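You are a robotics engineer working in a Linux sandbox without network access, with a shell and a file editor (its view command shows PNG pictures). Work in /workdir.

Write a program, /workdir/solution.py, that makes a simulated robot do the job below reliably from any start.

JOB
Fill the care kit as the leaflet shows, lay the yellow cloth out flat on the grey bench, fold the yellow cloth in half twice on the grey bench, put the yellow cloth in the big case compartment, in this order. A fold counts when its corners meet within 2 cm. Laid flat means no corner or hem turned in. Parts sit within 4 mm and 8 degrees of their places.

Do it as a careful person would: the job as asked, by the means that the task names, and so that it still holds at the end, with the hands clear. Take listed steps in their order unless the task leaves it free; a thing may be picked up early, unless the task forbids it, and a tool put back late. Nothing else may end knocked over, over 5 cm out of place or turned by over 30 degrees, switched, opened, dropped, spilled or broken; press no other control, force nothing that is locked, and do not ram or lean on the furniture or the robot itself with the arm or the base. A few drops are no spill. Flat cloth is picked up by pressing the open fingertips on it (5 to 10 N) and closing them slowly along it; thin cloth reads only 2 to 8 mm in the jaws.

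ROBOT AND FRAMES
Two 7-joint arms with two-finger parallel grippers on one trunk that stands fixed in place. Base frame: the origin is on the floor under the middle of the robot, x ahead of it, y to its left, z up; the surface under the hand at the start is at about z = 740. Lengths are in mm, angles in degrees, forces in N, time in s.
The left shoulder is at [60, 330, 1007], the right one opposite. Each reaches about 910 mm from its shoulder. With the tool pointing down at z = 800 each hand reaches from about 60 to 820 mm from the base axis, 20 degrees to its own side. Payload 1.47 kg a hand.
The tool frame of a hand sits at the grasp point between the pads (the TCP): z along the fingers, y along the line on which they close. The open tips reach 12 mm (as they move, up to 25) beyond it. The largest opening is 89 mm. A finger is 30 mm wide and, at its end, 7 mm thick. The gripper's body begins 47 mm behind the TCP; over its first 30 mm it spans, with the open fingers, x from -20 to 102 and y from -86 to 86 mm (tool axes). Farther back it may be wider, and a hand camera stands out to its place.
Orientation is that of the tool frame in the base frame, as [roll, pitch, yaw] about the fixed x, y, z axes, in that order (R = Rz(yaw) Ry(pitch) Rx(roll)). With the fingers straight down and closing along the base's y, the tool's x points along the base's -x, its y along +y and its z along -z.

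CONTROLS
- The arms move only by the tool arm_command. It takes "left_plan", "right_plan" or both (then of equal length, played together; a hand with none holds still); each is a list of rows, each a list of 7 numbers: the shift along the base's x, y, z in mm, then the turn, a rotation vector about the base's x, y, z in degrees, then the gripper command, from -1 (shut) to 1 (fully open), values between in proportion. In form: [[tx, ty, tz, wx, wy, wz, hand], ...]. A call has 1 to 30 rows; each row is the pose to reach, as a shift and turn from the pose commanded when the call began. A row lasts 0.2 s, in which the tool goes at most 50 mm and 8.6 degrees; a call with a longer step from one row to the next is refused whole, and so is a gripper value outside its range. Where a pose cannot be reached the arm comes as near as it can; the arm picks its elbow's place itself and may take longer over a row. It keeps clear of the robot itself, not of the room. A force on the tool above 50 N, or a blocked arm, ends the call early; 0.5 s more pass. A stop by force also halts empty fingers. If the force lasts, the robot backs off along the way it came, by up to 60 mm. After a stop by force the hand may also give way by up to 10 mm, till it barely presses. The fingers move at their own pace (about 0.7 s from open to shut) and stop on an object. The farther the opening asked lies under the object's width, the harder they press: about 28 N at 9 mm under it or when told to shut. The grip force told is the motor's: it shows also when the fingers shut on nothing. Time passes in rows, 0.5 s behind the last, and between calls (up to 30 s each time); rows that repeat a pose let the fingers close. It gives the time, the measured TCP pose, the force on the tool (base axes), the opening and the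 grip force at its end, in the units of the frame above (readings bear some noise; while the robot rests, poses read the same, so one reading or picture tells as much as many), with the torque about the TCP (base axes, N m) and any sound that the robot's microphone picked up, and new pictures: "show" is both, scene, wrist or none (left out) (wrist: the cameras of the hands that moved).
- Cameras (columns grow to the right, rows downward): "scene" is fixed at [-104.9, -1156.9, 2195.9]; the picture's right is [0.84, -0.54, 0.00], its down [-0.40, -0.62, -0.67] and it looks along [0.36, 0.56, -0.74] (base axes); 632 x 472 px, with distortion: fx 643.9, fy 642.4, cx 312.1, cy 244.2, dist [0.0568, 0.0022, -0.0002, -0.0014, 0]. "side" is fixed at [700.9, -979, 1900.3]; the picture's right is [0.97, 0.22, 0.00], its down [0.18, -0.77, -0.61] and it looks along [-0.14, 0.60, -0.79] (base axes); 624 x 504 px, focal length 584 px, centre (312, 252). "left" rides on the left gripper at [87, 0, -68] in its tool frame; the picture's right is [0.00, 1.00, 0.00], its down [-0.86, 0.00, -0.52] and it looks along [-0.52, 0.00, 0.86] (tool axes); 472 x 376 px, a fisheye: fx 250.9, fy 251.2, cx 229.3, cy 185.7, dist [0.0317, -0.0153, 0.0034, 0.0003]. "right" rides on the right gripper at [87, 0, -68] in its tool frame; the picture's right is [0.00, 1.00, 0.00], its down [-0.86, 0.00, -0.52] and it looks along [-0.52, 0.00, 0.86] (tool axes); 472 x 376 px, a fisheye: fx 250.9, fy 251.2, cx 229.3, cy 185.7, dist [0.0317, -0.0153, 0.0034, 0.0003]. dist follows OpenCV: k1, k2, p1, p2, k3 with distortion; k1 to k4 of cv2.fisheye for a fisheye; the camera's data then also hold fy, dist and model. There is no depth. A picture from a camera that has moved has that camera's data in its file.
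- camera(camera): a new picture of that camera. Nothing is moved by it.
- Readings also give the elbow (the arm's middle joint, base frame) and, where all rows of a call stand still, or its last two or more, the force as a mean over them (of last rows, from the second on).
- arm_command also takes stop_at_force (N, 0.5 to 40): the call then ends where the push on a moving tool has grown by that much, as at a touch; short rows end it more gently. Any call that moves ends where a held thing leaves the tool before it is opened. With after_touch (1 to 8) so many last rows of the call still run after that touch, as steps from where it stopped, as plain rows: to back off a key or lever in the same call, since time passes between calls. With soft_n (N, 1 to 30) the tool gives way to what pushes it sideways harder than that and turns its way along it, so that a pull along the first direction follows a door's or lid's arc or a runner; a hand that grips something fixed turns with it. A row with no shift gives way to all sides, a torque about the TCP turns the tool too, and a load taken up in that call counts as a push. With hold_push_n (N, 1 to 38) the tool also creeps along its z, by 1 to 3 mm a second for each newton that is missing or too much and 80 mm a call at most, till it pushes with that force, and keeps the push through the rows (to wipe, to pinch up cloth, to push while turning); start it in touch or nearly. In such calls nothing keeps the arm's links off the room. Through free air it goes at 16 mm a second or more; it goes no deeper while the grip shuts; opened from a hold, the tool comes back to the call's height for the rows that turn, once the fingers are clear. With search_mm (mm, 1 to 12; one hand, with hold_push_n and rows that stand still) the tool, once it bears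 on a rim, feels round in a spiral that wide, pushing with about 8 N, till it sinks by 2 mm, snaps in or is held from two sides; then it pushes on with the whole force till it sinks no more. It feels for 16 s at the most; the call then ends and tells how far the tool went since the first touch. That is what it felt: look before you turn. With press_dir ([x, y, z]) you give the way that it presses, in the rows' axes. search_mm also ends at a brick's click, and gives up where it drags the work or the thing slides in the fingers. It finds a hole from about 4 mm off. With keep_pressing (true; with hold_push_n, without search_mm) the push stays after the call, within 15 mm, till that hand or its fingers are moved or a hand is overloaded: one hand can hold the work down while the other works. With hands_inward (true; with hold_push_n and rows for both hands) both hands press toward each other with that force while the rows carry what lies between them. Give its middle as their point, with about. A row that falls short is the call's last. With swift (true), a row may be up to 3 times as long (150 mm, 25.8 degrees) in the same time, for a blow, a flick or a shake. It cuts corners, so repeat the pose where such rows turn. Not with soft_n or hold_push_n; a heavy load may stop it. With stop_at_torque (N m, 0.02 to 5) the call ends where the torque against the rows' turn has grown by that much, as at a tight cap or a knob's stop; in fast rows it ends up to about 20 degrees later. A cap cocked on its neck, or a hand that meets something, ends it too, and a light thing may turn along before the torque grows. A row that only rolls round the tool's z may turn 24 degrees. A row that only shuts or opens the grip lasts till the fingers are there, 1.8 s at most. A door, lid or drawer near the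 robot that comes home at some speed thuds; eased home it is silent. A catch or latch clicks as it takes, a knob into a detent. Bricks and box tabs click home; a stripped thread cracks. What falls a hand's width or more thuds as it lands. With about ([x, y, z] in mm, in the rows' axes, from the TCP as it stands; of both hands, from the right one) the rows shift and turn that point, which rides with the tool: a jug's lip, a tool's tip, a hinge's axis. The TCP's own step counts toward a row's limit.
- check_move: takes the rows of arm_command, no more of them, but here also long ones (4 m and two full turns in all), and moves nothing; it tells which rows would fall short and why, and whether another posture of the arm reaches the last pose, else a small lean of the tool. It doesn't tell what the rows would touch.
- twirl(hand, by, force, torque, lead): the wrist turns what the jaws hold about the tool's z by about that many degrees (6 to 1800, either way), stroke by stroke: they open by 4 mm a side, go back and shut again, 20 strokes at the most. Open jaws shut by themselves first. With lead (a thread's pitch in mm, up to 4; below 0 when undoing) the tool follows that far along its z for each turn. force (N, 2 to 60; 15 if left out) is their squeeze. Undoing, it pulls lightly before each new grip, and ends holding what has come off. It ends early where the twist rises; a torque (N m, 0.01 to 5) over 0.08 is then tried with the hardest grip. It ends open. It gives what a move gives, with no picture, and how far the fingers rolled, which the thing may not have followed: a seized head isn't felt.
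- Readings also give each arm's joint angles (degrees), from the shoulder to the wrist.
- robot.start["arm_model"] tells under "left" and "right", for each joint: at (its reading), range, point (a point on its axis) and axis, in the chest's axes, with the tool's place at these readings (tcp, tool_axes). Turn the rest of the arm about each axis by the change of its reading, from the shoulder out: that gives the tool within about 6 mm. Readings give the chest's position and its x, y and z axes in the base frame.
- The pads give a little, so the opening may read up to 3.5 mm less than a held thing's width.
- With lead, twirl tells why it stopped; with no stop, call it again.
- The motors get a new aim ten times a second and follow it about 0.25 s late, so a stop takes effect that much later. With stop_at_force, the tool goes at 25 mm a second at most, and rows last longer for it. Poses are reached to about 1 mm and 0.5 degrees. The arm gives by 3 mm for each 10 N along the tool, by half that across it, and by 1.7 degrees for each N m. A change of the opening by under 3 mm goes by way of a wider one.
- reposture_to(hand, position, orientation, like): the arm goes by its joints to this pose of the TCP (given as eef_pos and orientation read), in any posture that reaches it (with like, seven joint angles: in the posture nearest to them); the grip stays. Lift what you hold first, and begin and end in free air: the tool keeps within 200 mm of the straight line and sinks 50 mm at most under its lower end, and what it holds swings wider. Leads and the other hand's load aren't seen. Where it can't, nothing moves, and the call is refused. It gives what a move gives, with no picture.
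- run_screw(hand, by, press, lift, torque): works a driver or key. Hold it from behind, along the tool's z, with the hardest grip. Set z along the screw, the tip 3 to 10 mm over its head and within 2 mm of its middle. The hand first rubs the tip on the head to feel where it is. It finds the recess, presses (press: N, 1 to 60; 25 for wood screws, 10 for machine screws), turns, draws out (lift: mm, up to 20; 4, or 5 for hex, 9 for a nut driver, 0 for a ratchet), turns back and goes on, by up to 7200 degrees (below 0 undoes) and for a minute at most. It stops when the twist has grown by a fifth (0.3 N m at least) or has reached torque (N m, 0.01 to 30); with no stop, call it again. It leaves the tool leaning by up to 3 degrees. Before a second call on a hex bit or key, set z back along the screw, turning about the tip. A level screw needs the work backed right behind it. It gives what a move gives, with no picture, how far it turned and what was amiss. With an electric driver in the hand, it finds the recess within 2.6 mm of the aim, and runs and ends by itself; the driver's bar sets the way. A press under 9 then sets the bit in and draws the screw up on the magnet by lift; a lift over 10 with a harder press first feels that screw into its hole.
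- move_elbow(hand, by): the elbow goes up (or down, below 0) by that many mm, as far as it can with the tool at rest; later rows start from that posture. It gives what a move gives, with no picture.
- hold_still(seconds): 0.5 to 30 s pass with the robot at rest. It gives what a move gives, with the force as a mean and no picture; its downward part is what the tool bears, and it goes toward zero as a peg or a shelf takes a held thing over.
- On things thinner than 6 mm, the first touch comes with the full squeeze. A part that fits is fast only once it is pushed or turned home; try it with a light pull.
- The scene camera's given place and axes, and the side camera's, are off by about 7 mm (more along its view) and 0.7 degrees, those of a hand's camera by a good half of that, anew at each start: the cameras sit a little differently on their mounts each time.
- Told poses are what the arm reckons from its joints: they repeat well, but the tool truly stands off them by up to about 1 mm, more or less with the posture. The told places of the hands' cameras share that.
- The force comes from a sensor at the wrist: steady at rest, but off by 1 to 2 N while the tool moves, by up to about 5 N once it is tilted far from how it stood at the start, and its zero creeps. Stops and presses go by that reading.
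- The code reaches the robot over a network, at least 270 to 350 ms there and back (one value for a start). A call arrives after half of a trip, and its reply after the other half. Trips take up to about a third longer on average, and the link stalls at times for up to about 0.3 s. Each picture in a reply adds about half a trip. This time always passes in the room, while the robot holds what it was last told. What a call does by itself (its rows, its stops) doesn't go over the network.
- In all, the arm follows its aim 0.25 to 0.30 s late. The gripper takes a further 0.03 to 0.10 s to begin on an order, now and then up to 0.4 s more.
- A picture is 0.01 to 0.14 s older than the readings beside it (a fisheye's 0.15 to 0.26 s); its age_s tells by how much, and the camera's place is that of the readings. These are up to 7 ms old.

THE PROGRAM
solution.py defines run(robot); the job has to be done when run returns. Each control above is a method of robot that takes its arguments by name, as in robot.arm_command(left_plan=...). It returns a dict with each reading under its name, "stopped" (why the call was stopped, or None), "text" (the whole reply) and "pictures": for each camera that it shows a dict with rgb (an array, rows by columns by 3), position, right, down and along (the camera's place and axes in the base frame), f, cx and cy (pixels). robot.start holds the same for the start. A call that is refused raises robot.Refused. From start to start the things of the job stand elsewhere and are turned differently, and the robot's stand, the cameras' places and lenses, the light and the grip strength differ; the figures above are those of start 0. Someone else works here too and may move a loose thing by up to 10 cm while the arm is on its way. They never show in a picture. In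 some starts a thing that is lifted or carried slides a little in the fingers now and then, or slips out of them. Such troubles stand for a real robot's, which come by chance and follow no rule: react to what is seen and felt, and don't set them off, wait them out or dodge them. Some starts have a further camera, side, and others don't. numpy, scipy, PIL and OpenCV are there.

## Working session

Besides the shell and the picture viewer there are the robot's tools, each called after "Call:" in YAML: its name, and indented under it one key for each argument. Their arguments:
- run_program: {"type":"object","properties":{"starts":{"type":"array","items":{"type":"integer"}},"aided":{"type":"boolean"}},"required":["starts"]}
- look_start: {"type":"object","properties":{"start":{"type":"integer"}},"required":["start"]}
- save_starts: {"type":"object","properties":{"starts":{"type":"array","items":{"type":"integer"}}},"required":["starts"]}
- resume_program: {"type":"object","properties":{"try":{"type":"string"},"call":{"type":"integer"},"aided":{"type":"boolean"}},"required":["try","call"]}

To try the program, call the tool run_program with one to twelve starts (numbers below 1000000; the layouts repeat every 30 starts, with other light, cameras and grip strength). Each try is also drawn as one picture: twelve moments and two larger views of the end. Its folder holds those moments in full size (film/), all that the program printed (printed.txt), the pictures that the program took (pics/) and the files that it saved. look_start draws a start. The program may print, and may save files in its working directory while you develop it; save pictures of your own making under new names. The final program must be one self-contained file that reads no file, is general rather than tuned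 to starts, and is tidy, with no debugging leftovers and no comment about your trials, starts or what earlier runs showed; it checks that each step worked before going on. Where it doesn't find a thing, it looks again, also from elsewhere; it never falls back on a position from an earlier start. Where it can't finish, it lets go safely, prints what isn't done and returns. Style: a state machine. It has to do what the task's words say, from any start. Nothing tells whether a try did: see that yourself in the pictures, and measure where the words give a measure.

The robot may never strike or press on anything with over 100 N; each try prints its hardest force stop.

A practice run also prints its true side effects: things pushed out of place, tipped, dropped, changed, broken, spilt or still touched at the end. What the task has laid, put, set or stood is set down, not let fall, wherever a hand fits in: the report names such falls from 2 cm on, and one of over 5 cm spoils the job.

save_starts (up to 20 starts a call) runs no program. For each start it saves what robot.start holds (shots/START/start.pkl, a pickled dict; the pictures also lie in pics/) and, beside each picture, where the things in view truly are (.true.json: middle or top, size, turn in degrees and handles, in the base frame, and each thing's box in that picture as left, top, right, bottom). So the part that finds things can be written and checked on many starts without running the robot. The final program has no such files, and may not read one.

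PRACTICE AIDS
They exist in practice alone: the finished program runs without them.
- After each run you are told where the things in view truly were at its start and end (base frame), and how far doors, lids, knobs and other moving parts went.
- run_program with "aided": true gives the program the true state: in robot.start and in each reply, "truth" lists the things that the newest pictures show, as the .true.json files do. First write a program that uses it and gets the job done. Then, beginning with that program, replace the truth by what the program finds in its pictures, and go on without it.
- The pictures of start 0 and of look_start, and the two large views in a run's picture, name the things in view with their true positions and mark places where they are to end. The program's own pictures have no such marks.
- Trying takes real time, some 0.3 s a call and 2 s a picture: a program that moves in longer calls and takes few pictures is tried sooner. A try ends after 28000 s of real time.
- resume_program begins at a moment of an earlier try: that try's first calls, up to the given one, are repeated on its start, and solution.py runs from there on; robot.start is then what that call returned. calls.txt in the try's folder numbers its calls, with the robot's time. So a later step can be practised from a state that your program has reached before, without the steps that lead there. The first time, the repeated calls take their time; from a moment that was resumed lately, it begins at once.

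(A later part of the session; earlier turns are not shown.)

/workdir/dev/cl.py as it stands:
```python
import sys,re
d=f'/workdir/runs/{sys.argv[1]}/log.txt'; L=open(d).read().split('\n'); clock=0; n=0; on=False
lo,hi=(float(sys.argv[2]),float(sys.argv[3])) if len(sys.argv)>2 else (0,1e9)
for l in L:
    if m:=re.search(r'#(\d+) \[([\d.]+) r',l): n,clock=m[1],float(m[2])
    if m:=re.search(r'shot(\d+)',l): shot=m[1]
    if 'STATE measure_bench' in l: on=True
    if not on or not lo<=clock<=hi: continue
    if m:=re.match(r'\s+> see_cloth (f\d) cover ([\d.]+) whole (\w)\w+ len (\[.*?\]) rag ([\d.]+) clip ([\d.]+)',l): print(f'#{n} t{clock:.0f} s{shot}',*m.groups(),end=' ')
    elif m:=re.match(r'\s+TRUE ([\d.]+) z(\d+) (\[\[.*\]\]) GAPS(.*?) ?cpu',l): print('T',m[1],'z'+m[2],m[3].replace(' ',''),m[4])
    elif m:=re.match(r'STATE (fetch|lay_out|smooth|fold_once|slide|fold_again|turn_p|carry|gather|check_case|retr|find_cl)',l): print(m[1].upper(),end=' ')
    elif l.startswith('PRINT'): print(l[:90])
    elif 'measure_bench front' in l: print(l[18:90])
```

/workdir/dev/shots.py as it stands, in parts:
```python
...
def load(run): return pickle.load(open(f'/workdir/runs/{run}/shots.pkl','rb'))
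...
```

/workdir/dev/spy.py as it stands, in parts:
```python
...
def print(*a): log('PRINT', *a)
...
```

View /workdir/v/a.png

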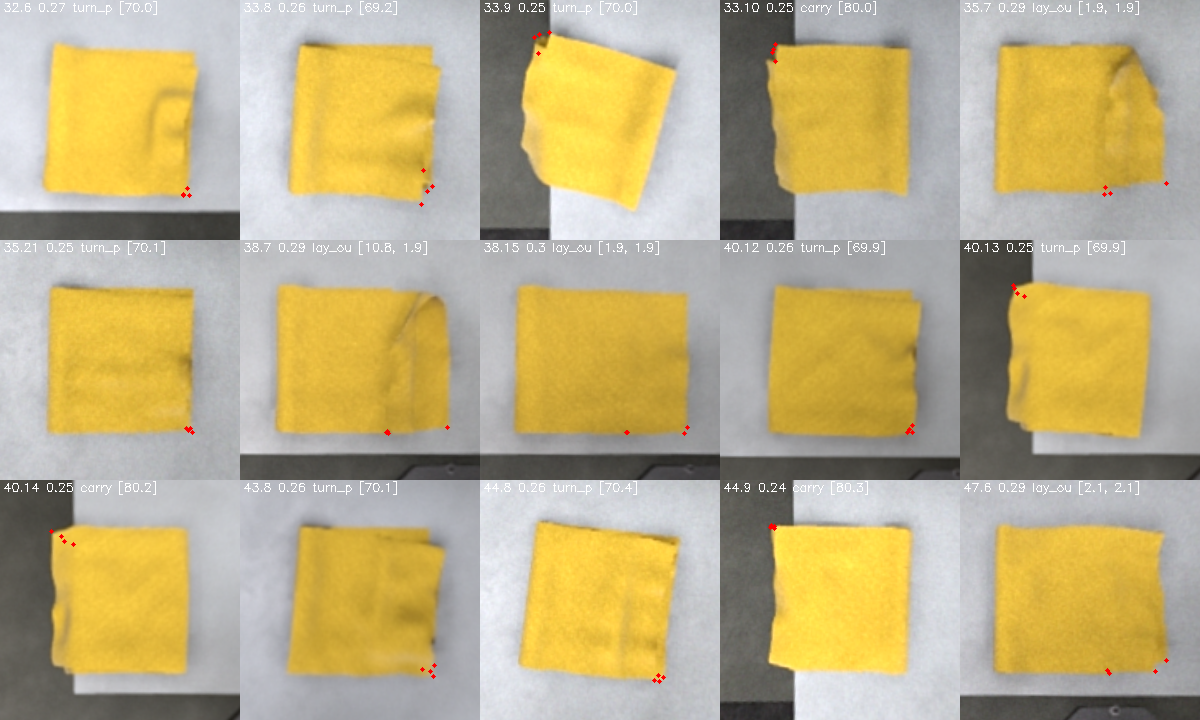

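```bash
cd /workdir; python dev/cl.py 048_start40 640 900 | cut -c1-190; python dev/cl.py 048_start44 480 900 | cut -c1-190;  python dev/cl.py 048_start33 590 900 | cut -c1-190; python dev/cl.py 048_start32 500 700 | cut -c1-190 | head -8; grep -A22 "STATE carry_packet" runs/048_start32/log.txt | cut -c1-220; grep -A22 "STATE carry_packet" runs/048_start40/log.txt | cut -c1-220
```

```text
#294 t664 s75 f1 0.49 T [315, 155, 306, 153] 8.4 10.5 T 0.49 z755 [[328,14,741],[323,17,744],[322,328,745],[321,323,741]]  01:6 23:6
SLIDE #304 t686 s78 f1 0.47 T [298, 154, 298, 152] 8.2 8.9 T 0.48 z752 [[318,314,741],[314,317,743],[312,622,724],[311,615,721]]  01:5 23:7
SLIDE FOLD_AGAIN #316 t719 s80 f2 0.25 T [154, 155, 157, 157] 7.2 8.0 T 0.26 z760 [[318,321,741],[314,324,741],[311,321,741],[310,330,754]]  03:17 12:4 01:5 23:15 02:7 13:14
TURN_P #327 t745 s83 f2 0.23 T [155, 153, 156, 143] 12.3 8.5 T 0.25 z752 [[463,609,719],[465,617,725],[470,620,726],[467,620,742]]  03:25 12:5 01:10 23:16 02:14 13:17
TURN_P #337 t762 s86 f2 0.23 T [155, 147, 155, 143] 11.1 8.1 T 0.25 z752 [[456,600,711],[459,610,714],[465,614,714],[462,624,736]]  03:35 12:7 01:10 23:24 02:16 13:26
TURN_P CARRY CHECK_CASE T 0.09 z1007 [[430,523,965],[421,522,988],[433,526,999],[452,511,1002]]  03:44 12:16 01:24 23:24 02:34 13:35
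FIND_CL #363 t828 s93 f2 0.16 T [114, 177, 96, 142] 10.0 13.0 T 0.17 z774 [[461,514,741],[446,541,741],[448,549,742],[461,542,757]]  03:32 12:8 01:30 23:21 02:37 13:21
#367 t834 s95 f2 0.16 T [114, 175, 95, 142] 10.4 14.0 T 0.17 z774 [[461,514,741],[446,541,741],[448,549,742],[461,542,757]]  03:32 12:8 01:30 23:21 02:37 13:21
FETCH #383 t872 s99 f0 0.15 T [106, 161, 109, 129] 10.1 11.7 T 0.16 z789 [[573,230,741],[555,240,741],[553,248,744],[566,238,760]]  03:21 12:8 01:20 23:22 02:27 13:22
FETCH 
#203 t491 s52 f1 0.49 T [154, 310, 156, 311] 3.2 3.8 T 0.52 z748 [[285,279,741],[286,-35,742],[283,-36,748],[284,276,745]]  03:5 12:6
SLIDE #213 t513 s55 f1 0.48 T [152, 301, 156, 307] 6.7 3.4 T 0.49 z748 [[274,567,715],[274,267,742],[270,266,748],[274,578,733]]  03:21 12:7
SLIDE FOLD_AGAIN #225 t547 s57 f2 0.24 T [153, 152, 156, 152] 2.9 2.8 T 0.26 z758 [[262,282,749],[263,275,741],[259,275,745],[263,271,745]]  03:11 12:5 01:10 23:5 02:8 13:5
TURN_P #236 t574 s60 f2 0.23 T [156, 147, 155, 146] 4.6 2.1 T 0.24 z752 [[429,570,748],[426,571,725],[430,574,729],[427,575,728]]  03:20 12:6 01:23 23:3 02:19 13:5
TURN_P CARRY CHECK_CASE T 0.26 z771 [[421,-163,762],[417,-157,758],[419,-156,759],[418,-155,760]]  03:8 12:2 01:8 23:1 02:7 13:3
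PRINT The job is done.
#263 t606 s66 f1 0.47 T [152, 287, 155, 309] 6.7 2.9 T 0.49 z747 [[268,319,747],[274,629,734],[273,622,724],[272,312,741]]  03:10 12:12
SLIDE FOLD_AGAIN #275 t640 s68 f2 0.24 T [162, 151, 158, 150] 7.9 8.9 T 0.26 z761 [[266,319,744],[288,324,743],[260,330,761],[270,313,741]]  03:7 12:33 01:22 23:28 02:21 13:21
TURN_P #286 t666 s71 f2 0.22 T [156, 162, 160, 128] 14.4 13.8 T 0.25 z761 [[451,610,741],[430,611,741],[453,599,759],[448,616,734]]  03:9 12:31 01:21 23:30 02:21 13:19
TURN_P #296 t684 s74 f2 0.23 T [156, 154, 160, 138] 9.4 11.2 T 0.25 z761 [[425,623,727],[411,621,729],[431,619,753],[421,624,719]]  03:9 12:31 01:14 23:35 02:26 13:14
TURN_P CARRY CHECK_CASE T 0.25 z776 [[418,-103,758],[417,-102,759],[424,-116,767],[411,-100,757]]  03:7 12:17 01:1 23:22 02:16 13:6
PRINT The job is done.
#227 t502 s62 f1 0.46 T [152, 291, 154, 300] 8.1 8.0 T 0.48 z760 [[357,214,742],[360,515,728],[389,523,726],[357,219,741]]  03:5 12:30
SLIDE FOLD_AGAIN #239 t536 s64 f2 0.24 T [153, 152, 157, 153] 3.2 3.1 T 0.27 z759 [[352,212,742],[359,214,743],[353,219,744],[352,218,741]]  03:6 12:7 01:7 23:3 02:7 13:8
TURN_P #250 t561 s67 f2 0.23 T [155, 149, 158, 149] 10.5 8.7 T 0.26 z754 [[515,524,727],[512,522,733],[518,517,736],[514,518,727]]  03:6 12:8 01:7 23:9 02:11 13:7
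TURN_P CARRY PRINT carry_packet: the left hand fell short
FIND_CL #268 t607 s70 f2 0.13 F [96, 145, 99, 53] 9.9 5.8 T 0.16 z801 [[515,-200,758],[521,-208,759],[527,-209,759],[498,-198,758]]  03:17 12:6 01:10 23:31 02:15 13:25
FIND_CL #272 t612 s72 f2 0.12 F [94, 142, 95, 56] 10.5 6.5 T 0.16 z801 [[515,-200,758],[521,-208,759],[527,-209,759],[498,-198,758]]  03:17 12:6 01:10 23:31 02:15 13:25
FIND_CL #276 t617 s74 f2 0.12 F [93, 143, 95, 48] 8.8 3.2 T 0.16 z801 [[515,-200,758],[521,-208,759],[527,-209,759],[498,-198,758]]  03:17 12:6 01:10 23:31 02:15 13:25
FIND_CL #280 t622 s76 f2 0.12 F [96, 148, 101, 51] 10.3 4.1 T 0.16 z801 [[515,-200,758],[521,-208,759],[527,-209,759],[498,-198,758]]  03:17 12:6 01:10 23:31 02:15 13:25
STATE carry_packet
  #252 [564.4 r3] arm_com   R [492.8, -437.6, 924.9] y90 j7 83 w88.8 F[-0.2, 0.2, 0.6] 
  #253 [None r2] camera right shot68 
     fit case [ 0. -0.  0.] [-0.  0. -0.] share 0.97 
  #254 [567.4 r3] arm_com   R [329.1, -659.7, 999.7] y90 j7 47 w88.8 F[-0.1, 0.3, 0.4] 
  #255 [572.9 r8] arm_com   L [449.9, 549.0, 761.6] y180 j7 -11 w80.0 F[0.1, -0.1, 0.0] 
  #256 [574.7 r2] arm_com   L [450.2, 505.3, 738.0] y-180 j7 -8 w80.0 F[0.1, 0.4, -0.1] 
  #257 [577.9 r10] arm_com   L [449.9, 492.0, 782.6] y-180 j7 -4 w80.0 F[0.0, 0.4, -0.3] 
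  #258 [580.9 r15] arm_com   L [450.6, 522.0, 757.8] y180 j7 -9 w3.2 F[-0.9, -1.5, 8.2] 
   > scoop (array([450.6, 501.4, 743.6,  55. ]), 3.2) cpu0.0
  #259 [584.1 r18] arm_com   L [450.0, 459.4, 914.2] y-180 j7 7 w3.2 F[0.1, 0.4, -0.3] 
  #260 [589.7 r30] arm_com   L [507.0, -269.2, 941.1] y180 j7 74 w3.2 F[-0.4, 0.2, -0.2]  left hand out of reach, approached as far as the arm can: row 22 (row 22: joint 1 at its end (1 is at the shoulder); short by 8.0 
PRINT carry_packet: the left hand fell short
STATE recover
  #261 [590.7 r5] arm_com   L [509.2, -268.4, 938.4] y180 j7 73 w3.2 F[-0.3, 0.0, -0.5]  left hand out of reach, approached as far as the arm can: row 1 (row 1: joint 1 at its end (1 is at the shoulder); short by 21.0 mm
  #262 [591.7 r4] arm_com   L [510.6, -268.3, 937.2] y-180 j7 74 w3.2 F[-0.1, 0.1, 0.0]  left hand out of reach, approached as far as the arm can: row 1 (row 1: joint 1 at its end (1 is at the shoulder); short by 0.0 mm 
  #263 [592.9 r8] arm_com   L [511.4, -267.6, 947.8] y-180 j7 74 w50.4 F[-0.2, 0.1, 0.2]  left hand out of reach, approached as far as the arm can: row 2 (row 2: joint 1 at its end (1 is at the shoulder); short by 10.0 m
  #264 [594.8 r3] arm_com   L [511.2, -267.6, 947.6] y-180 j7 74 w50.4 F[0.3, 0.1, 0.2] R [329.8, -659.2, 999.4] y90 j7 47 w88.8 F[-0.4, -0.2, 0.6] 
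STATE find_cloth
  #265 [598.1 r4] arm_com   R [398.9, -309.7, 1000.3] y90 j7 92 w88.8 F[-0.2, 0.0, 0.9] 
  #266 [603.8 r6] arm_com   L [580.0, 174.1, 1086.6] y-90 j7 132 w88.8 F[-0.1, 0.2, 0.0] 
  #267 [None r2] camera left shot69 
  #268 [606.8 r3] arm_com   L [430.3, 174.3, 1086.6] y-90 j7 145 w88.8 F[0.0, 0.2, 0.0] 
STATE carry_packet
  #339 [765.3 r3] arm_com   R [442.7, -337.5, 925.1] y90 j7 98 w88.9 F[0.3, -0.1, 0.1] 
  #340 [None r2] camera right shot87 
     fit case [-0.2 -0.2  0. ] [-0.  0.  0.] share 0.96 
  #341 [768.2 r3] arm_com   R [329.3, -559.5, 1000.8] y90 j7 70 w88.9 F[0.6, 0.0, 0.2] 
  #342 [773.6 r7] arm_com   L [403.9, 650.2, 761.8] y-180 j7 -18 w80.2 F[-0.6, 0.5, 1.1] 
  #343 [775.5 r2] arm_com   L [403.6, 604.3, 738.9] y-180 j7 -16 w80.2 F[-0.2, 0.1, 0.7] 
  #344 [778.7 r11] arm_com   L [404.2, 592.5, 781.6] y-180 j7 -13 w80.2 F[0.1, 0.2, 1.0] 
  #345 [781.8 r17] arm_com   L [404.2, 621.9, 757.7] y179 j7 -19 w4.9 F[-0.7, -1.8, 9.2] 
   > scoop (array([404.1, 601.2, 743.7,  55. ]), 4.9) cpu0.0
  #346 [785.0 r21] arm_com   L [403.4, 558.5, 914.5] y-180 j7 -2 w4.2 F[-0.4, 0.1, 0.5] 
  #347 [791.5 r38] arm_com   L [460.3, -239.7, 939.7] y180 j7 67 w4.2 F[-0.3, 0.1, 0.4] 
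  #348 [796.5 r34] arm_com   L [459.9, -127.9, 791.4] y-180 j7 70 w4.2 F[0.3, -0.2, 1.0] 
  #349 [797.9 r8] arm_com   L [459.6, -127.9, 791.3] y-180 j7 70 w14.1 F[-0.2, -0.2, 0.7] 
  #350 [800.8 r17] arm_com   L [459.4, -92.6, 871.4] y-180 j7 66 w14.1 F[-0.6, -0.1, 0.5] 
STATE check_case
  #351 [806.2 r30] arm_com   L [400.1, 489.8, 999.7] y-160 j7 36 w14.1 F[-0.5, -0.1, 0.4] 
  #352 [810.3 r16] arm_com   R [378.9, -178.6, 948.5] y150 j7 68 w88.9 F[0.5, -0.4, 0.0] 
  #353 [None r3] camera right shot88 
  #354 [813.0 r8] arm_com   R [469.1, -180.1, 948.1] y150 j7 61 w88.9 F[0.2, -0.2, -0.2] 
  #355 [None r2] camera right shot89 
   > check_case f2 cover 0.23 whole True len [155, 147, 155, 143] rag 11.1 clip 8.1 quad [[307, 478], [462, 477], [465, 624], [310, 621]] tips (307,481,750):0.80 (463,478,747):0.72 (461,624,747):0.47 (309,601,747):0.12 (
        TRUE 0.09 z1007 [[430, 523, 965], [421, 522, 988], [433, 526, 999], [452, 511, 1002]] GAPS 03:44 12:16 01:24 23:24 02:34 13:35 cpu0.1
```

```bash
cd /workdir; export OMP_NUM_THREADS=1; grep -m1 "joint 1 at its end" runs/048_start32/log.txt | cut -c100-700; python - <<'E'
import pickle,numpy as np
s=pickle.load(open('shots/2/start.pkl','rb')); print(s['arm_model']['left']['range'],s['arm_model']['right']['range'])
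for run in ('048_start32','048_start43','048_start38'):
    S=pickle.load(open(f'runs/{run}/shots.pkl','rb')); print(run)
    for k,s in list(enumerate(S))[4::4]:
        r=s['readings']
        if s['name']=='left': print(k,r['clock'],r['left_eef_pos'],r['left_joint angles'],r['left_elbow'])
E
grep -B8 -m2 "fell short" runs/048_start38/log.txt | cut -c1-420;  grep -B3 -m1 "fell short" runs/048_start58/log.txt | cut -c1-420
```

```text
 out of reach, approached as far as the arm can: row 22 (row 22: joint 1 at its end (1 is at the shoulder); short by 8.0 mm and 0.0 degrees)
[[-175.0, 175.0], [-116.0, 118.0], [-175.0, 175.0], [-3.0, 181.0], [-175.0, 175.0], [-95.0, 178.0], [-175.0, 175.0]] [[-175.0, 175.0], [-116.0, 118.0], [-175.0, 175.0], [-3.0, 181.0], [-175.0, 175.0], [-95.0, 178.0], [-175.0, 175.0]]
048_start32
44 312.4 [514.7, -205.3, 949.4] [26.0, 44.3, 30.5, 66.2, -3.4, 62.4, 122.8] [261.1, 202.1, 1185.1]
48 329.1 [580.5, 174.6, 1086.3] [-2.1, 19.3, 30.6, 74.9, -19.5, 93.3, 117.3] [199.9, 308.0, 1269.2]
52 372.9 [622.2, 119.2, 1086.5] [5.5, 41.1, 44.1, 45.3, -37.1, 107.6, 123.4] [276.0, 271.9, 1203.0]
56 444.6 [585.1, 44.6, 1086.9] [15.3, 42.0, 42.0, 42.5, -35.9, 109.6, 130.4] [268.0, 236.9, 1198.7]
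60 484.9 [445.3, 175.6, 836.8] [-14.6, 2.2, 36.5, 138.6, -2.0, 39.6, 113.5] [120.3, 313.0, 1298.0]
64 535.7 [345.8, 267.6, 1086.9] [1.5, -34.7, 13.5, 127.5, -2.9, 88.7, 102.5] [-65.1, 320.8, 1276.9]
72 611.9 [579.0, 174.6, 1086.6] [152.4, -37.1, -101.3, 72.7, -44.9, 104.5, 131.8] [247.9, 370.1, 1234.0]
76 622.3 [580.6, 174.7, 1086.9] [153.5, -36.0, -104.0, 72.1, -43.2, 103.9, 130.3] [245.9, 366.0, 1237.0]
80 632.6 [579.8, 174.2, 1086.2] [153.5, -34.8, -105.3, 72.9, -41.9, 102.8, 129.9] [241.9, 364.1, 1240.0]
84 643.0 [579.6, 174.9, 1085.9] [153.3, -32.8, -107.3, 74.1, -40.0, 101.0, 129.0] [236.0, 361.9, 1245.1]
88 653.4 [580.0, 174.5, 1086.7] [155.1, -31.7, -110.5, 73.2, -38.2, 100.8, 127.8] [234.9, 356.9, 1247.0]
92 663.9 [580.2, 174.4, 1086.8] [155.9, -30.9, -112.2, 73.2, -37.2, 100.4, 127.2] [233.0, 354.0, 1248.1]
96 674.1 [579.6, 175.1, 1087.3] [155.4, -30.4, -112.2, 73.7, -36.7, 99.9, 127.0] [231.1, 355.0, 1249.9]
100 684.8 [580.1, 174.3, 1086.0] [156.4, -30.4, -113.2, 73.3, -36.6, 100.1, 127.1] [231.9, 351.9, 1248.9]
104 695.4 [580.6, 174.4, 1087.4] [155.8, -31.5, -111.5, 72.7, -37.8, 101.0, 127.4] [235.1, 355.0, 1246.9]
108 706.0 [579.4, 173.8, 1086.9] [155.9, -30.4, -112.9, 73.4, -36.2, 99.9, 127.2] [231.0, 354.0, 1248.9]
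112 716.4 [579.4, 174.1, 1086.7] [67.7, 29.2, -66.2, 75.8, 15.4, 91.8, 94.6] [166.0, 199.1, 1251.9]
116 726.6 [579.9, 174.4, 1086.9] [156.5, -30.3, -113.4, 73.1, -36.3, 100.2, 126.8] [231.0, 352.1, 1248.9]
120 736.9 [580.0, 174.5, 1086.5] [67.2, 29.6, -66.1, 75.3, 15.9, 92.4, 94.9] [168.1, 197.9, 1251.1]
124 747.5 [580.7, 174.3, 1086.8] [66.5, 30.3, -66.0, 74.3, 16.4, 93.2, 94.3] [170.1, 197.0, 1248.9]
128 757.9 [580.0, 174.8, 1086.6] [66.7, 30.0, -66.0, 74.7, 16.2, 93.0, 94.4] [169.2, 197.1, 1250.0]
132 768.5 [579.8, 174.4, 1086.8] [66.9, 30.4, -66.5, 74.4, 16.5, 93.3, 94.4] [169.9, 196.2, 1248.9]
136 778.8 [578.9, 174.4, 1086.8] [67.5, 30.1, -66.9, 75.1, 16.5, 92.9, 94.3] [168.0, 196.0, 1249.9]
048_start43
36 287.7 [342.6, -257.1, 966.6] [35.6, 30.8, 35.2, 84.9, -13.4, 57.0, 160.9] [194.2, 197.0, 1237.1]
40 307.0 [430.0, 174.6, 1086.1] [-9.7, -13.3, 33.5, 108.6, -2.9, 87.0, 113.1] [41.1, 297.1, 1302.0]
44 366.0 [368.2, 55.1, 1086.6] [3.0, -7.8, 39.7, 102.9, -2.9, 90.9, 132.3] [58.1, 296.1, 1303.1]
48 458.3 [519.9, 44.8, 1086.6] [23.2, 20.3, 17.4, 71.2, -14.7, 96.2, 129.1] [189.9, 257.0, 1264.1]
52 530.7 [506.9, 42.1, 1086.5] [37.5, 17.5, -0.9, 74.3, -8.2, 94.7, 126.4] [170.0, 247.1, 1271.0]
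56 574.6 [300.3, 45.3, 1086.3] [51.5, -13.1, 2.3, 109.9, -5.9, 92.0, 143.9] [48.9, 340.8, 1304.2]
60 631.5 [300.1, 265.8, 1086.6] [9.3, -42.6, 9.9, 132.5, -3.7, 92.6, 106.1] [-100.0, 347.0, 1258.0]
64 660.6 [450.1, 429.6, 1086.4] [1.1, -16.7, -7.5, 115.3, -13.6, 80.2, 85.8] [26.0, 338.0, 1302.8]
048_start38
36 248.7 [419.8, 462.7, 1086.8] [-17.8, -21.0, 3.1, 119.3, -9.4, 79.0, 76.7] [8.0, 310.0, 1298.9]
40 294.4 [430.0, 323.9, 1086.0] [-14.2, -21.4, 17.8, 118.1, -4.5, 83.0, 93.0] [5.0, 300.0, 1297.8]
44 380.4 [412.2, 193.5, 1087.3] [23.4, -15.5, 3.4, 112.9, -8.9, 87.7, 117.4] [33.3, 338.0, 1303.2]
48 450.1 [450.1, 194.1, 1085.9] [18.5, -9.2, 6.0, 107.0, -9.1, 86.8, 115.1] [63.1, 322.9, 1305.1]
52 475.1 [299.6, 495.5, 1086.6] [-5.8, -43.0, -13.2, 133.6, -20.0, 85.7, 75.4] [-103.0, 325.2, 1256.0]
56 557.8 [562.6, 193.4, 1086.5] [24.7, 11.6, -5.5, 83.0, -9.1, 88.8, 109.8] [162.1, 288.1, 1283.0]
60 662.4 [429.8, 323.7, 1086.3] [60.7, -28.4, -40.0, 116.4, -27.6, 91.0, 115.6] [38.9, 437.2, 1284.1]
64 723.8 [562.8, 193.4, 1086.3] [49.2, 13.8, -34.6, 82.9, -2.9, 88.5, 105.3] [156.1, 264.9, 1281.1]
68 817.6 [450.0, 194.1, 1086.7] [80.4, -14.6, -48.1, 106.3, -19.8, 89.9, 124.9] [92.1, 376.2, 1299.1]
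72 842.8 [300.1, 495.8, 1087.0] [34.4, -55.8, -33.2, 130.5, -38.4, 100.9, 97.3] [-103.0, 476.9, 1208.0]
76 931.9 [430.4, 324.2, 1087.1] [99.1, -55.6, -52.1, 112.8, -49.9, 112.6, 137.9] [136.3, 543.9, 1199.0]
80 947.7 [528.7, 220.6, 1086.8] [133.9, -52.8, -70.6, 88.6, -58.4, 114.8, 142.2] [250.0, 456.0, 1197.9]
84 967.7 [580.0, 323.6, 1086.6] [129.7, -57.2, -71.3, 81.2, -67.4, 117.7, 128.7] [250.1, 481.0, 1180.0]
88 983.6 [430.0, 323.5, 1086.4] [107.2, -63.6, -50.6, 111.5, -55.0, 120.5, 143.7] [172.1, 555.0, 1167.1]
92 999.2 [528.0, 220.8, 1087.2] [133.9, -53.1, -70.2, 88.7, -58.7, 115.1, 142.4] [251.0, 457.0, 1197.2]
  #250 [616.4 r2] arm_com   L [389.4, 307.1, 789.1] y-87 j7 104 w39.6 F[0.3, -0.2, 0.4] R [434.9, 144.6, 790.5] y105 j7 129 w40.4 F[-0.1, 0.3, 0.7] 
  #251 [618.0 r4] arm_com   L [388.6, 306.4, 767.6] y-88 j7 97 w39.6 F[0.1, -0.2, 0.2] R [435.4, 144.5, 766.4] y105 j7 130 w40.4 F[-0.3, 0.4, 0.5] 
  #252 [621.9 r17] arm_com   L [389.7, 305.9, 766.0] y-88 j7 96 w1.9 F[-2.2, 1.3, 10.3] R [436.8, 146.4, 765.9] y105 j7 130 w2.4 F[0.0, -0.3, 7.0] 
  #253 [623.1 r7] arm_com   L [388.3, 306.4, 785.1] y-88 j7 103 w1.9 F[0.1, -0.2, -0.1] R [435.2, 144.4, 783.1] y105 j7 129 w1.9 F[-0.2, 0.0, 0.1] 
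   > pinch [('left', [389.0, 307.0], 1.9), ('right', [435.0, 145.0], 1.9)] cpu0.0
  #254 [625.4 r11] arm_com   L [430.4, 303.3, 875.5] y-90 j7 105 w1.9 F[0.0, 0.1, 0.1] R [430.0, 135.6, 875.3] y90 j7 142 w1.9 F[0.0, 0.2, 0.0] 
  #255 [627.3 r8] arm_com   L [430.5, 318.5, 875.6] y-90 j7 103 w1.9 F[0.0, -0.1, 0.2] R [430.1, 127.3, 875.3] y90 j7 142 w1.9 F[0.1, -0.1, 0.3] stopped in row 5 (left hand): the force on the tool changed by as much as w
  #256 [632.4 r25] arm_com   L [712.3, 312.6, 1075.4] y-90 j7 83 w1.9 F[0.1, 0.2, -0.2] R [676.5, 125.6, 1076.5] y90 j7 132 w1.9 F[0.5, 0.4, 0.2]  right hand out of reach, approached as far as the arm can: row 16 (row 16: the arm is stretched; short by 36.0 mm and 4.0 degrees)
PRINT lay_out: the right hand fell short
--
  #343 [884.6 r2] arm_com   L [340.4, 474.7, 789.0] y-93 j7 115 w40.0 F[-0.3, -0.2, 0.1] R [342.2, 323.9, 789.2] y90 j7 157 w40.0 F[-0.2, 0.6, 0.0] 
  #344 [886.8 r8] arm_com   L [340.9, 475.2, 768.2] y-92 j7 115 w40.0 F[-0.9, -0.7, 3.8] R [342.2, 323.3, 766.1] y90 j7 157 w40.0 F[0.1, 0.3, 0.1] 
  #345 [890.1 r28] arm_com   L [340.9, 475.7, 768.1] y-92 j7 115 w1.9 F[-0.9, -0.3, 6.9] R [341.4, 325.6, 765.9] y90 j7 158 w1.9 F[-1.4, -0.2, 6.8] 
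  #346 [891.4 r8] arm_com   L [340.4, 474.9, 787.2] y-92 j7 115 w1.9 F[-0.2, -1.0, -0.2] R [341.9, 323.0, 781.4] y90 j7 158 w1.9 F[-0.1, 0.9, -0.3] 
   > pinch [('left', [340.0, 475.0], 1.9), ('right', [343.0, 323.0], 1.9)] cpu0.0
  #347 [894.7 r20] arm_com   L [430.3, 295.5, 875.4] y-90 j7 145 w1.9 F[-0.4, -0.2, 0.1] R [430.4, 144.1, 874.3] y90 j7 142 w1.9 F[-0.1, 0.7, -0.3] 
  #348 [896.0 r5] arm_com   L [430.1, 296.7, 875.4] y-90 j7 145 w1.9 F[0.0, -0.8, 0.0] R [429.9, 144.1, 874.9] y90 j7 142 w1.9 F[0.2, 1.0, 0.0] stopped in row 2 (left hand): the force on the tool changed by as much as w
  #349 [899.9 r21] arm_com   L [643.0, 293.1, 1080.0] y-90 j7 135 w1.9 F[-0.2, -0.2, 0.1] R [622.6, 145.7, 1080.3] y90 j7 134 w1.9 F[0.7, 0.3, -0.1]  right hand out of reach, approached as far as the arm can: row 14 (row 14: the arm is stretched; short by 21.0 mm and 2.0 degrees)
PRINT lay_out: the left hand fell short
STATE choose_corners
STATE lay_out
  #278 [687.6 r9] arm_com   L [382.1, 28.5, 852.7] y177 j7 34 w40.0 F[-0.6, 0.4, -0.4] R [618.8, -12.7, 844.1] y-179 j7 8 w39.7 F[0.8, -0.9, 0.6]  left hand out of reach, approached as far as the arm can: row 23 (row 23: the arm would meet the other arm; short by 30.0 mm and 0.0 degrees)
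PRINT lay_out: the left hand fell short
```

```bash
cd /workdir; python dev/cl.py 048_start58 | cut -c1-170; awk '/STATE smooth_cloth/{f=1} f' runs/048_start58/log.txt | head -40 | cut -c1-200
```

```text
 front 240.0 brink 493.6 zone [486.  70.] case [ 393.9 -350.4  781.9] mo
FIND_CL #158 t353 s52 f0 0.24 T [72, 273, 151, 258] 33.8 34.0 T 0.25 z809 [[404,135,741],[491,179,741],[611,309,741],[506,127,748]]  13:54
LAY_OUT #175 t399 s54 f0 0.52 F [274, 254, 315, 184] 65.5 14.6 T 0.25 z1021 [[429,-378,910],[379,-160,742],[512,-117,741],[422,-344,867]]  03:55
RETR #190 t441 s56 f0 0.32 F [188, 231, 124, 241] 48.4 6.7 T 0.21 z1021 [[318,-334,915],[440,-191,758],[490,-218,758],[373,-366,870]]  12:56
RETR #205 t486 s58 f0 0.29 F [179, 255, 131, 236] 52.6 36.6 T 0.19 z1023 [[324,-301,916],[396,-206,758],[486,-208,758],[362,-366,876]]  
RETR #220 t532 s60 f0 0.33 F [201, 253, 115, 235] 51.5 15.6 T 0.2 z1023 [[324,-291,928],[416,-197,758],[482,-188,758],[365,-346,878]]  
RETR #235 t573 s62 f0 0.20 T [163, 126, 185, 143] 38.3 60.5 T 0.21 z800 [[444,136,741],[450,16,744],[444,-51,741],[412,53,741]]  13:53
FETCH #247 t601 s64 f0 0.17 T [198, 148, 126, 164] 51.2 97.5 T 0.19 z797 [[389,176,741],[501,123,748],[562,125,743],[455,105,741]]  13:49
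FETCH #259 t636 s66 f0 0.24 T [162, 203, 132, 168] 43.2 24.0 T 0.26 z796 [[409,103,741],[532,72,749],[608,83,744],[473,-47,741]]  
LAY_OUT #276 t681 s68 f0 0.51 T [293, 100, 310, 218] 42.4 13.6 T 0.53 z773 [[362,190,741],[565,72,741],[636,-41,743],[355,-19,740]]  
LAY_OUT PRINT lay_out: the left hand fell short
FIND_CL #287 t706 s72 f0 0.51 T [297, 169, 275, 204] 26.4 9.3 T 0.53 z773 [[362,190,741],[565,72,741],[636,-41,743],[355,-19,740]]  
LAY_OUT #304 t750 s74 f0 0.88 T [287, 308, 312, 272] 7.4 10.0 T 0.89 z760 [[321,213,746],[616,187,741],[613,-110,741],[344,-47,741]]  
SMOOTH #316 t779 s77 f0 0.57 F [528, 490, 456, 249] 150.4 122.5 T 0.13 z1123 [[301,-221,816],[357,-163,1089],[342,-209,909],[376,-269,761]]  
RETR PRINT retrieve_cloth: the right hand did not get hold of the cloth
FIND_CL #335 t824 s81 f0 0.51 F [509, 395, 558, 277] 137.0 249.0 T 0.14 z1124 [[385,-58,817],[438,-14,1093],[410,-32,911],[435,-128,756]]  
RETR PRINT retrieve_cloth: the right hand did not get hold of the cloth
FIND_CL #354 t865 s85 f0 0.57 F [486, 472, 310, 515] 169.4 301.1 T 0.14 z1124 [[366,-62,817],[418,-17,1094],[390,-31,912],[417,-130,756]]  
RETR PRINT retrieve_cloth: the right hand did not get hold of the cloth
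FIND_CL #373 t905 s89 f0 0.57 F [402, 477, 326, 485] 161.0 227.7 T 0.14 z1124 [[368,-60,817],[419,-16,1095],[390,-31,912],[416,-131,756]]  
RETR PRINT retrieve_cloth: the right hand did not get hold of the cloth
FIND_CL #392 t949 s93 f0 0.57 F [430, 471, 304, 494] 155.8 255.0 T 0.14 z1125 [[368,-63,818],[419,-17,1095],[392,-27,914],[421,-129,756]]  
RETR PRINT retrieve_cloth: the right hand did not get hold of the cloth
FIND_CL #411 t994 s97 f0 0.59 F [426, 485, 304, 495] 156.7 254.7 T 0.13 z1125 [[365,-64,818],[418,-21,1094],[390,-41,914],[421,-134,757]]  
RETR PRINT retrieve_cloth: the right hand did not get hold of the cloth
FIND_CL #430 t1036 s101 f0 0.61 F [390, 461, 317, 485] 163.3 223.8 T 0.13 z1125 [[367,-61,818],[414,-18,1095],[386,-29,916],[415,-134,758]]  
RETR PRINT CRASH Traceback (most recent call last):
STATE smooth_cloth
  #306 [757.8 r9] arm_com   L [609.2, 161.4, 844.4] y-136 j7 82 w23.5 F[-0.3, 0.0, -0.4] R [349.0, -44.0, 844.6] y-136 j7 2 w23.5 F[0.5, -0.3, 0.2] 
  #307 [759.0 r2] arm_com   L [609.3, 160.4, 791.6] y-136 j7 86 w23.5 F[-0.8, -0.3, 0.6] R [351.8, -44.6, 791.1] y-136 j7 -14 w23.5 F[0.1, 0.0, 0.3] 
  #308 [760.5 r4] arm_com   L [608.9, 161.1, 767.6] y-136 j7 86 w23.5 F[-0.7, 0.0, -0.3] R [349.9, -44.3, 768.3] y-136 j7 -19 w23.5 F[0.6, 0.0, 0.6] 
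  #309 [763.7 r13] arm_com   L [628.2, 201.3, 763.0] y-136 j7 82 w50.5 F[-1.9, -1.4, 2.3] R [338.7, -73.7, 764.5] y-136 j7 -18 w50.0 F[1.9, 0.4, 0.8] 
  #310 [765.4 r6] arm_com   L [627.7, 201.8, 801.4] y-136 j7 80 w50.5 F[-1.2, -0.8, -0.3] R [338.4, -74.1, 804.3] y-136 j7 -1 w50.0 F[0.8, 0.0, 0.2] 
STATE judge_cloth
  #311 [768.0 r13] arm_com   R [400.2, -311.1, 999.7] y-136 j7 -7 w50.0 F[0.6, -0.4, 0.5] 
  #312 [771.9 r17] arm_com   L [534.4, 27.4, 1086.2] y-90 j7 136 w88.3 F[-0.7, 0.0, -0.6] 
  #313 [None r3] camera left shot75 
  #314 [775.2 r11] arm_com   L [383.7, 27.8, 1087.4] y-90 j7 138 w88.3 F[-0.7, 0.1, -0.8] 
  #315 [None r3] camera left shot76 
  #316 [778.9 r14] arm_com   L [300.3, -194.9, 1086.2] y-90 j7 167 w88.3 F[-0.5, 0.3, -0.7] 
  #317 [None r3] camera left shot77 
   > see_cloth f0 cover 0.57 whole False len [528, 490, 456, 249] rag 150.4 clip 122.5 quad [[379, -76], [615, -549], [882, -138], [515, 133]] tips 
        TRUE 0.13 z1123 [[301, -221, 816], [357, -163, 1089], [342, -209, 909], [376, -269, 761]] GAPS  cpu0.2
STATE choose_step
STATE retrieve_cloth
  #318 [784.9 r27] arm_com   L [399.4, 389.6, 1000.1] y-160 j7 10 w88.3 F[-0.6, -0.1, -0.4] 
  #319 [788.4 r13] arm_com   R [612.6, -168.9, 859.5] y180 j7 39 w40.0 F[0.7, -0.2, 1.2] 
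  #320 [790.5 r7] arm_com   R [614.3, -169.5, 806.0] y-180 j7 41 w40.0 F[0.6, -0.3, 0.5] 
  #321 [792.0 r5] arm_com   R [613.6, -169.0, 783.0] y-180 j7 42 w40.0 F[0.8, 0.1, 0.8] 
  #322 [795.8 r14] arm_com   R [613.8, -169.9, 775.7] y180 j7 42 w0.0 F[-1.2, -3.6, 6.9] 
  #323 [797.1 r5] arm_com   R [613.5, -169.2, 783.2] y180 j7 42 w0.0 F[1.1, -1.3, 0.6] stopped in row 2 (right hand): the held thing left the tool; the commanded 
  #324 [798.4 r5] arm_com   R [612.3, -168.4, 775.6] y180 j7 43 w0.0 F[-6.8, -4.3, 15.4] 
  #325 [802.7 r15] arm_com   R [612.2, -167.6, 772.4] y180 j7 43 w50.5 F[0.7, 0.5, 3.3] 
  #326 [804.5 r6] arm_com   R [612.4, -168.3, 811.5] y180 j7 42 w50.0 F[0.8, -0.6, 0.8] 
PRINT retrieve_cloth: the right hand did not get hold of the cloth
STATE recover
  #327 [806.6 r7] arm_com   L [399.3, 389.5, 1000.1] y-160 j7 10 w88.3 F[-0.5, -0.1, -0.6] R [611.7, -167.4, 879.1] y180 j7 39 w50.0 F[0.8, -0.2, 1.0] 
STATE find_cloth
  #328 [809.9 r12] arm_com   R [400.8, -310.1, 1001.3] y180 j7 31 w50.0 F[1.1, -0.3, 0.8] 
  #329 [813.6 r14] arm_com   L [429.9, 173.4, 1086.1] y-90 j7 112 w88.3 F[-0.5, 0.1, -0.7] 
  #330 [None r2] camera left shot78 
  #331 [816.7 r11] arm_com   L [580.0, 173.1, 1086.7] y-90 j7 120 w88.3 F[-0.7, 0.1, -0.6] 
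  #332 [None r3] camera left shot79 
  #333 [820.4 r13] arm_com   L [530.8, -46.3, 1086.8] y-90 j7 136 w88.3 F[-0.5, 0.0, -0.5] 
  #334 [None r3] camera left shot80 
  #335 [823.5 r11] arm_com   L [381.3, -46.6, 1086.5] y-90 j7 151 w88.3 F[-0.5, -0.1, -0.5] 
  #336 [None r3] camera left shot81 
```

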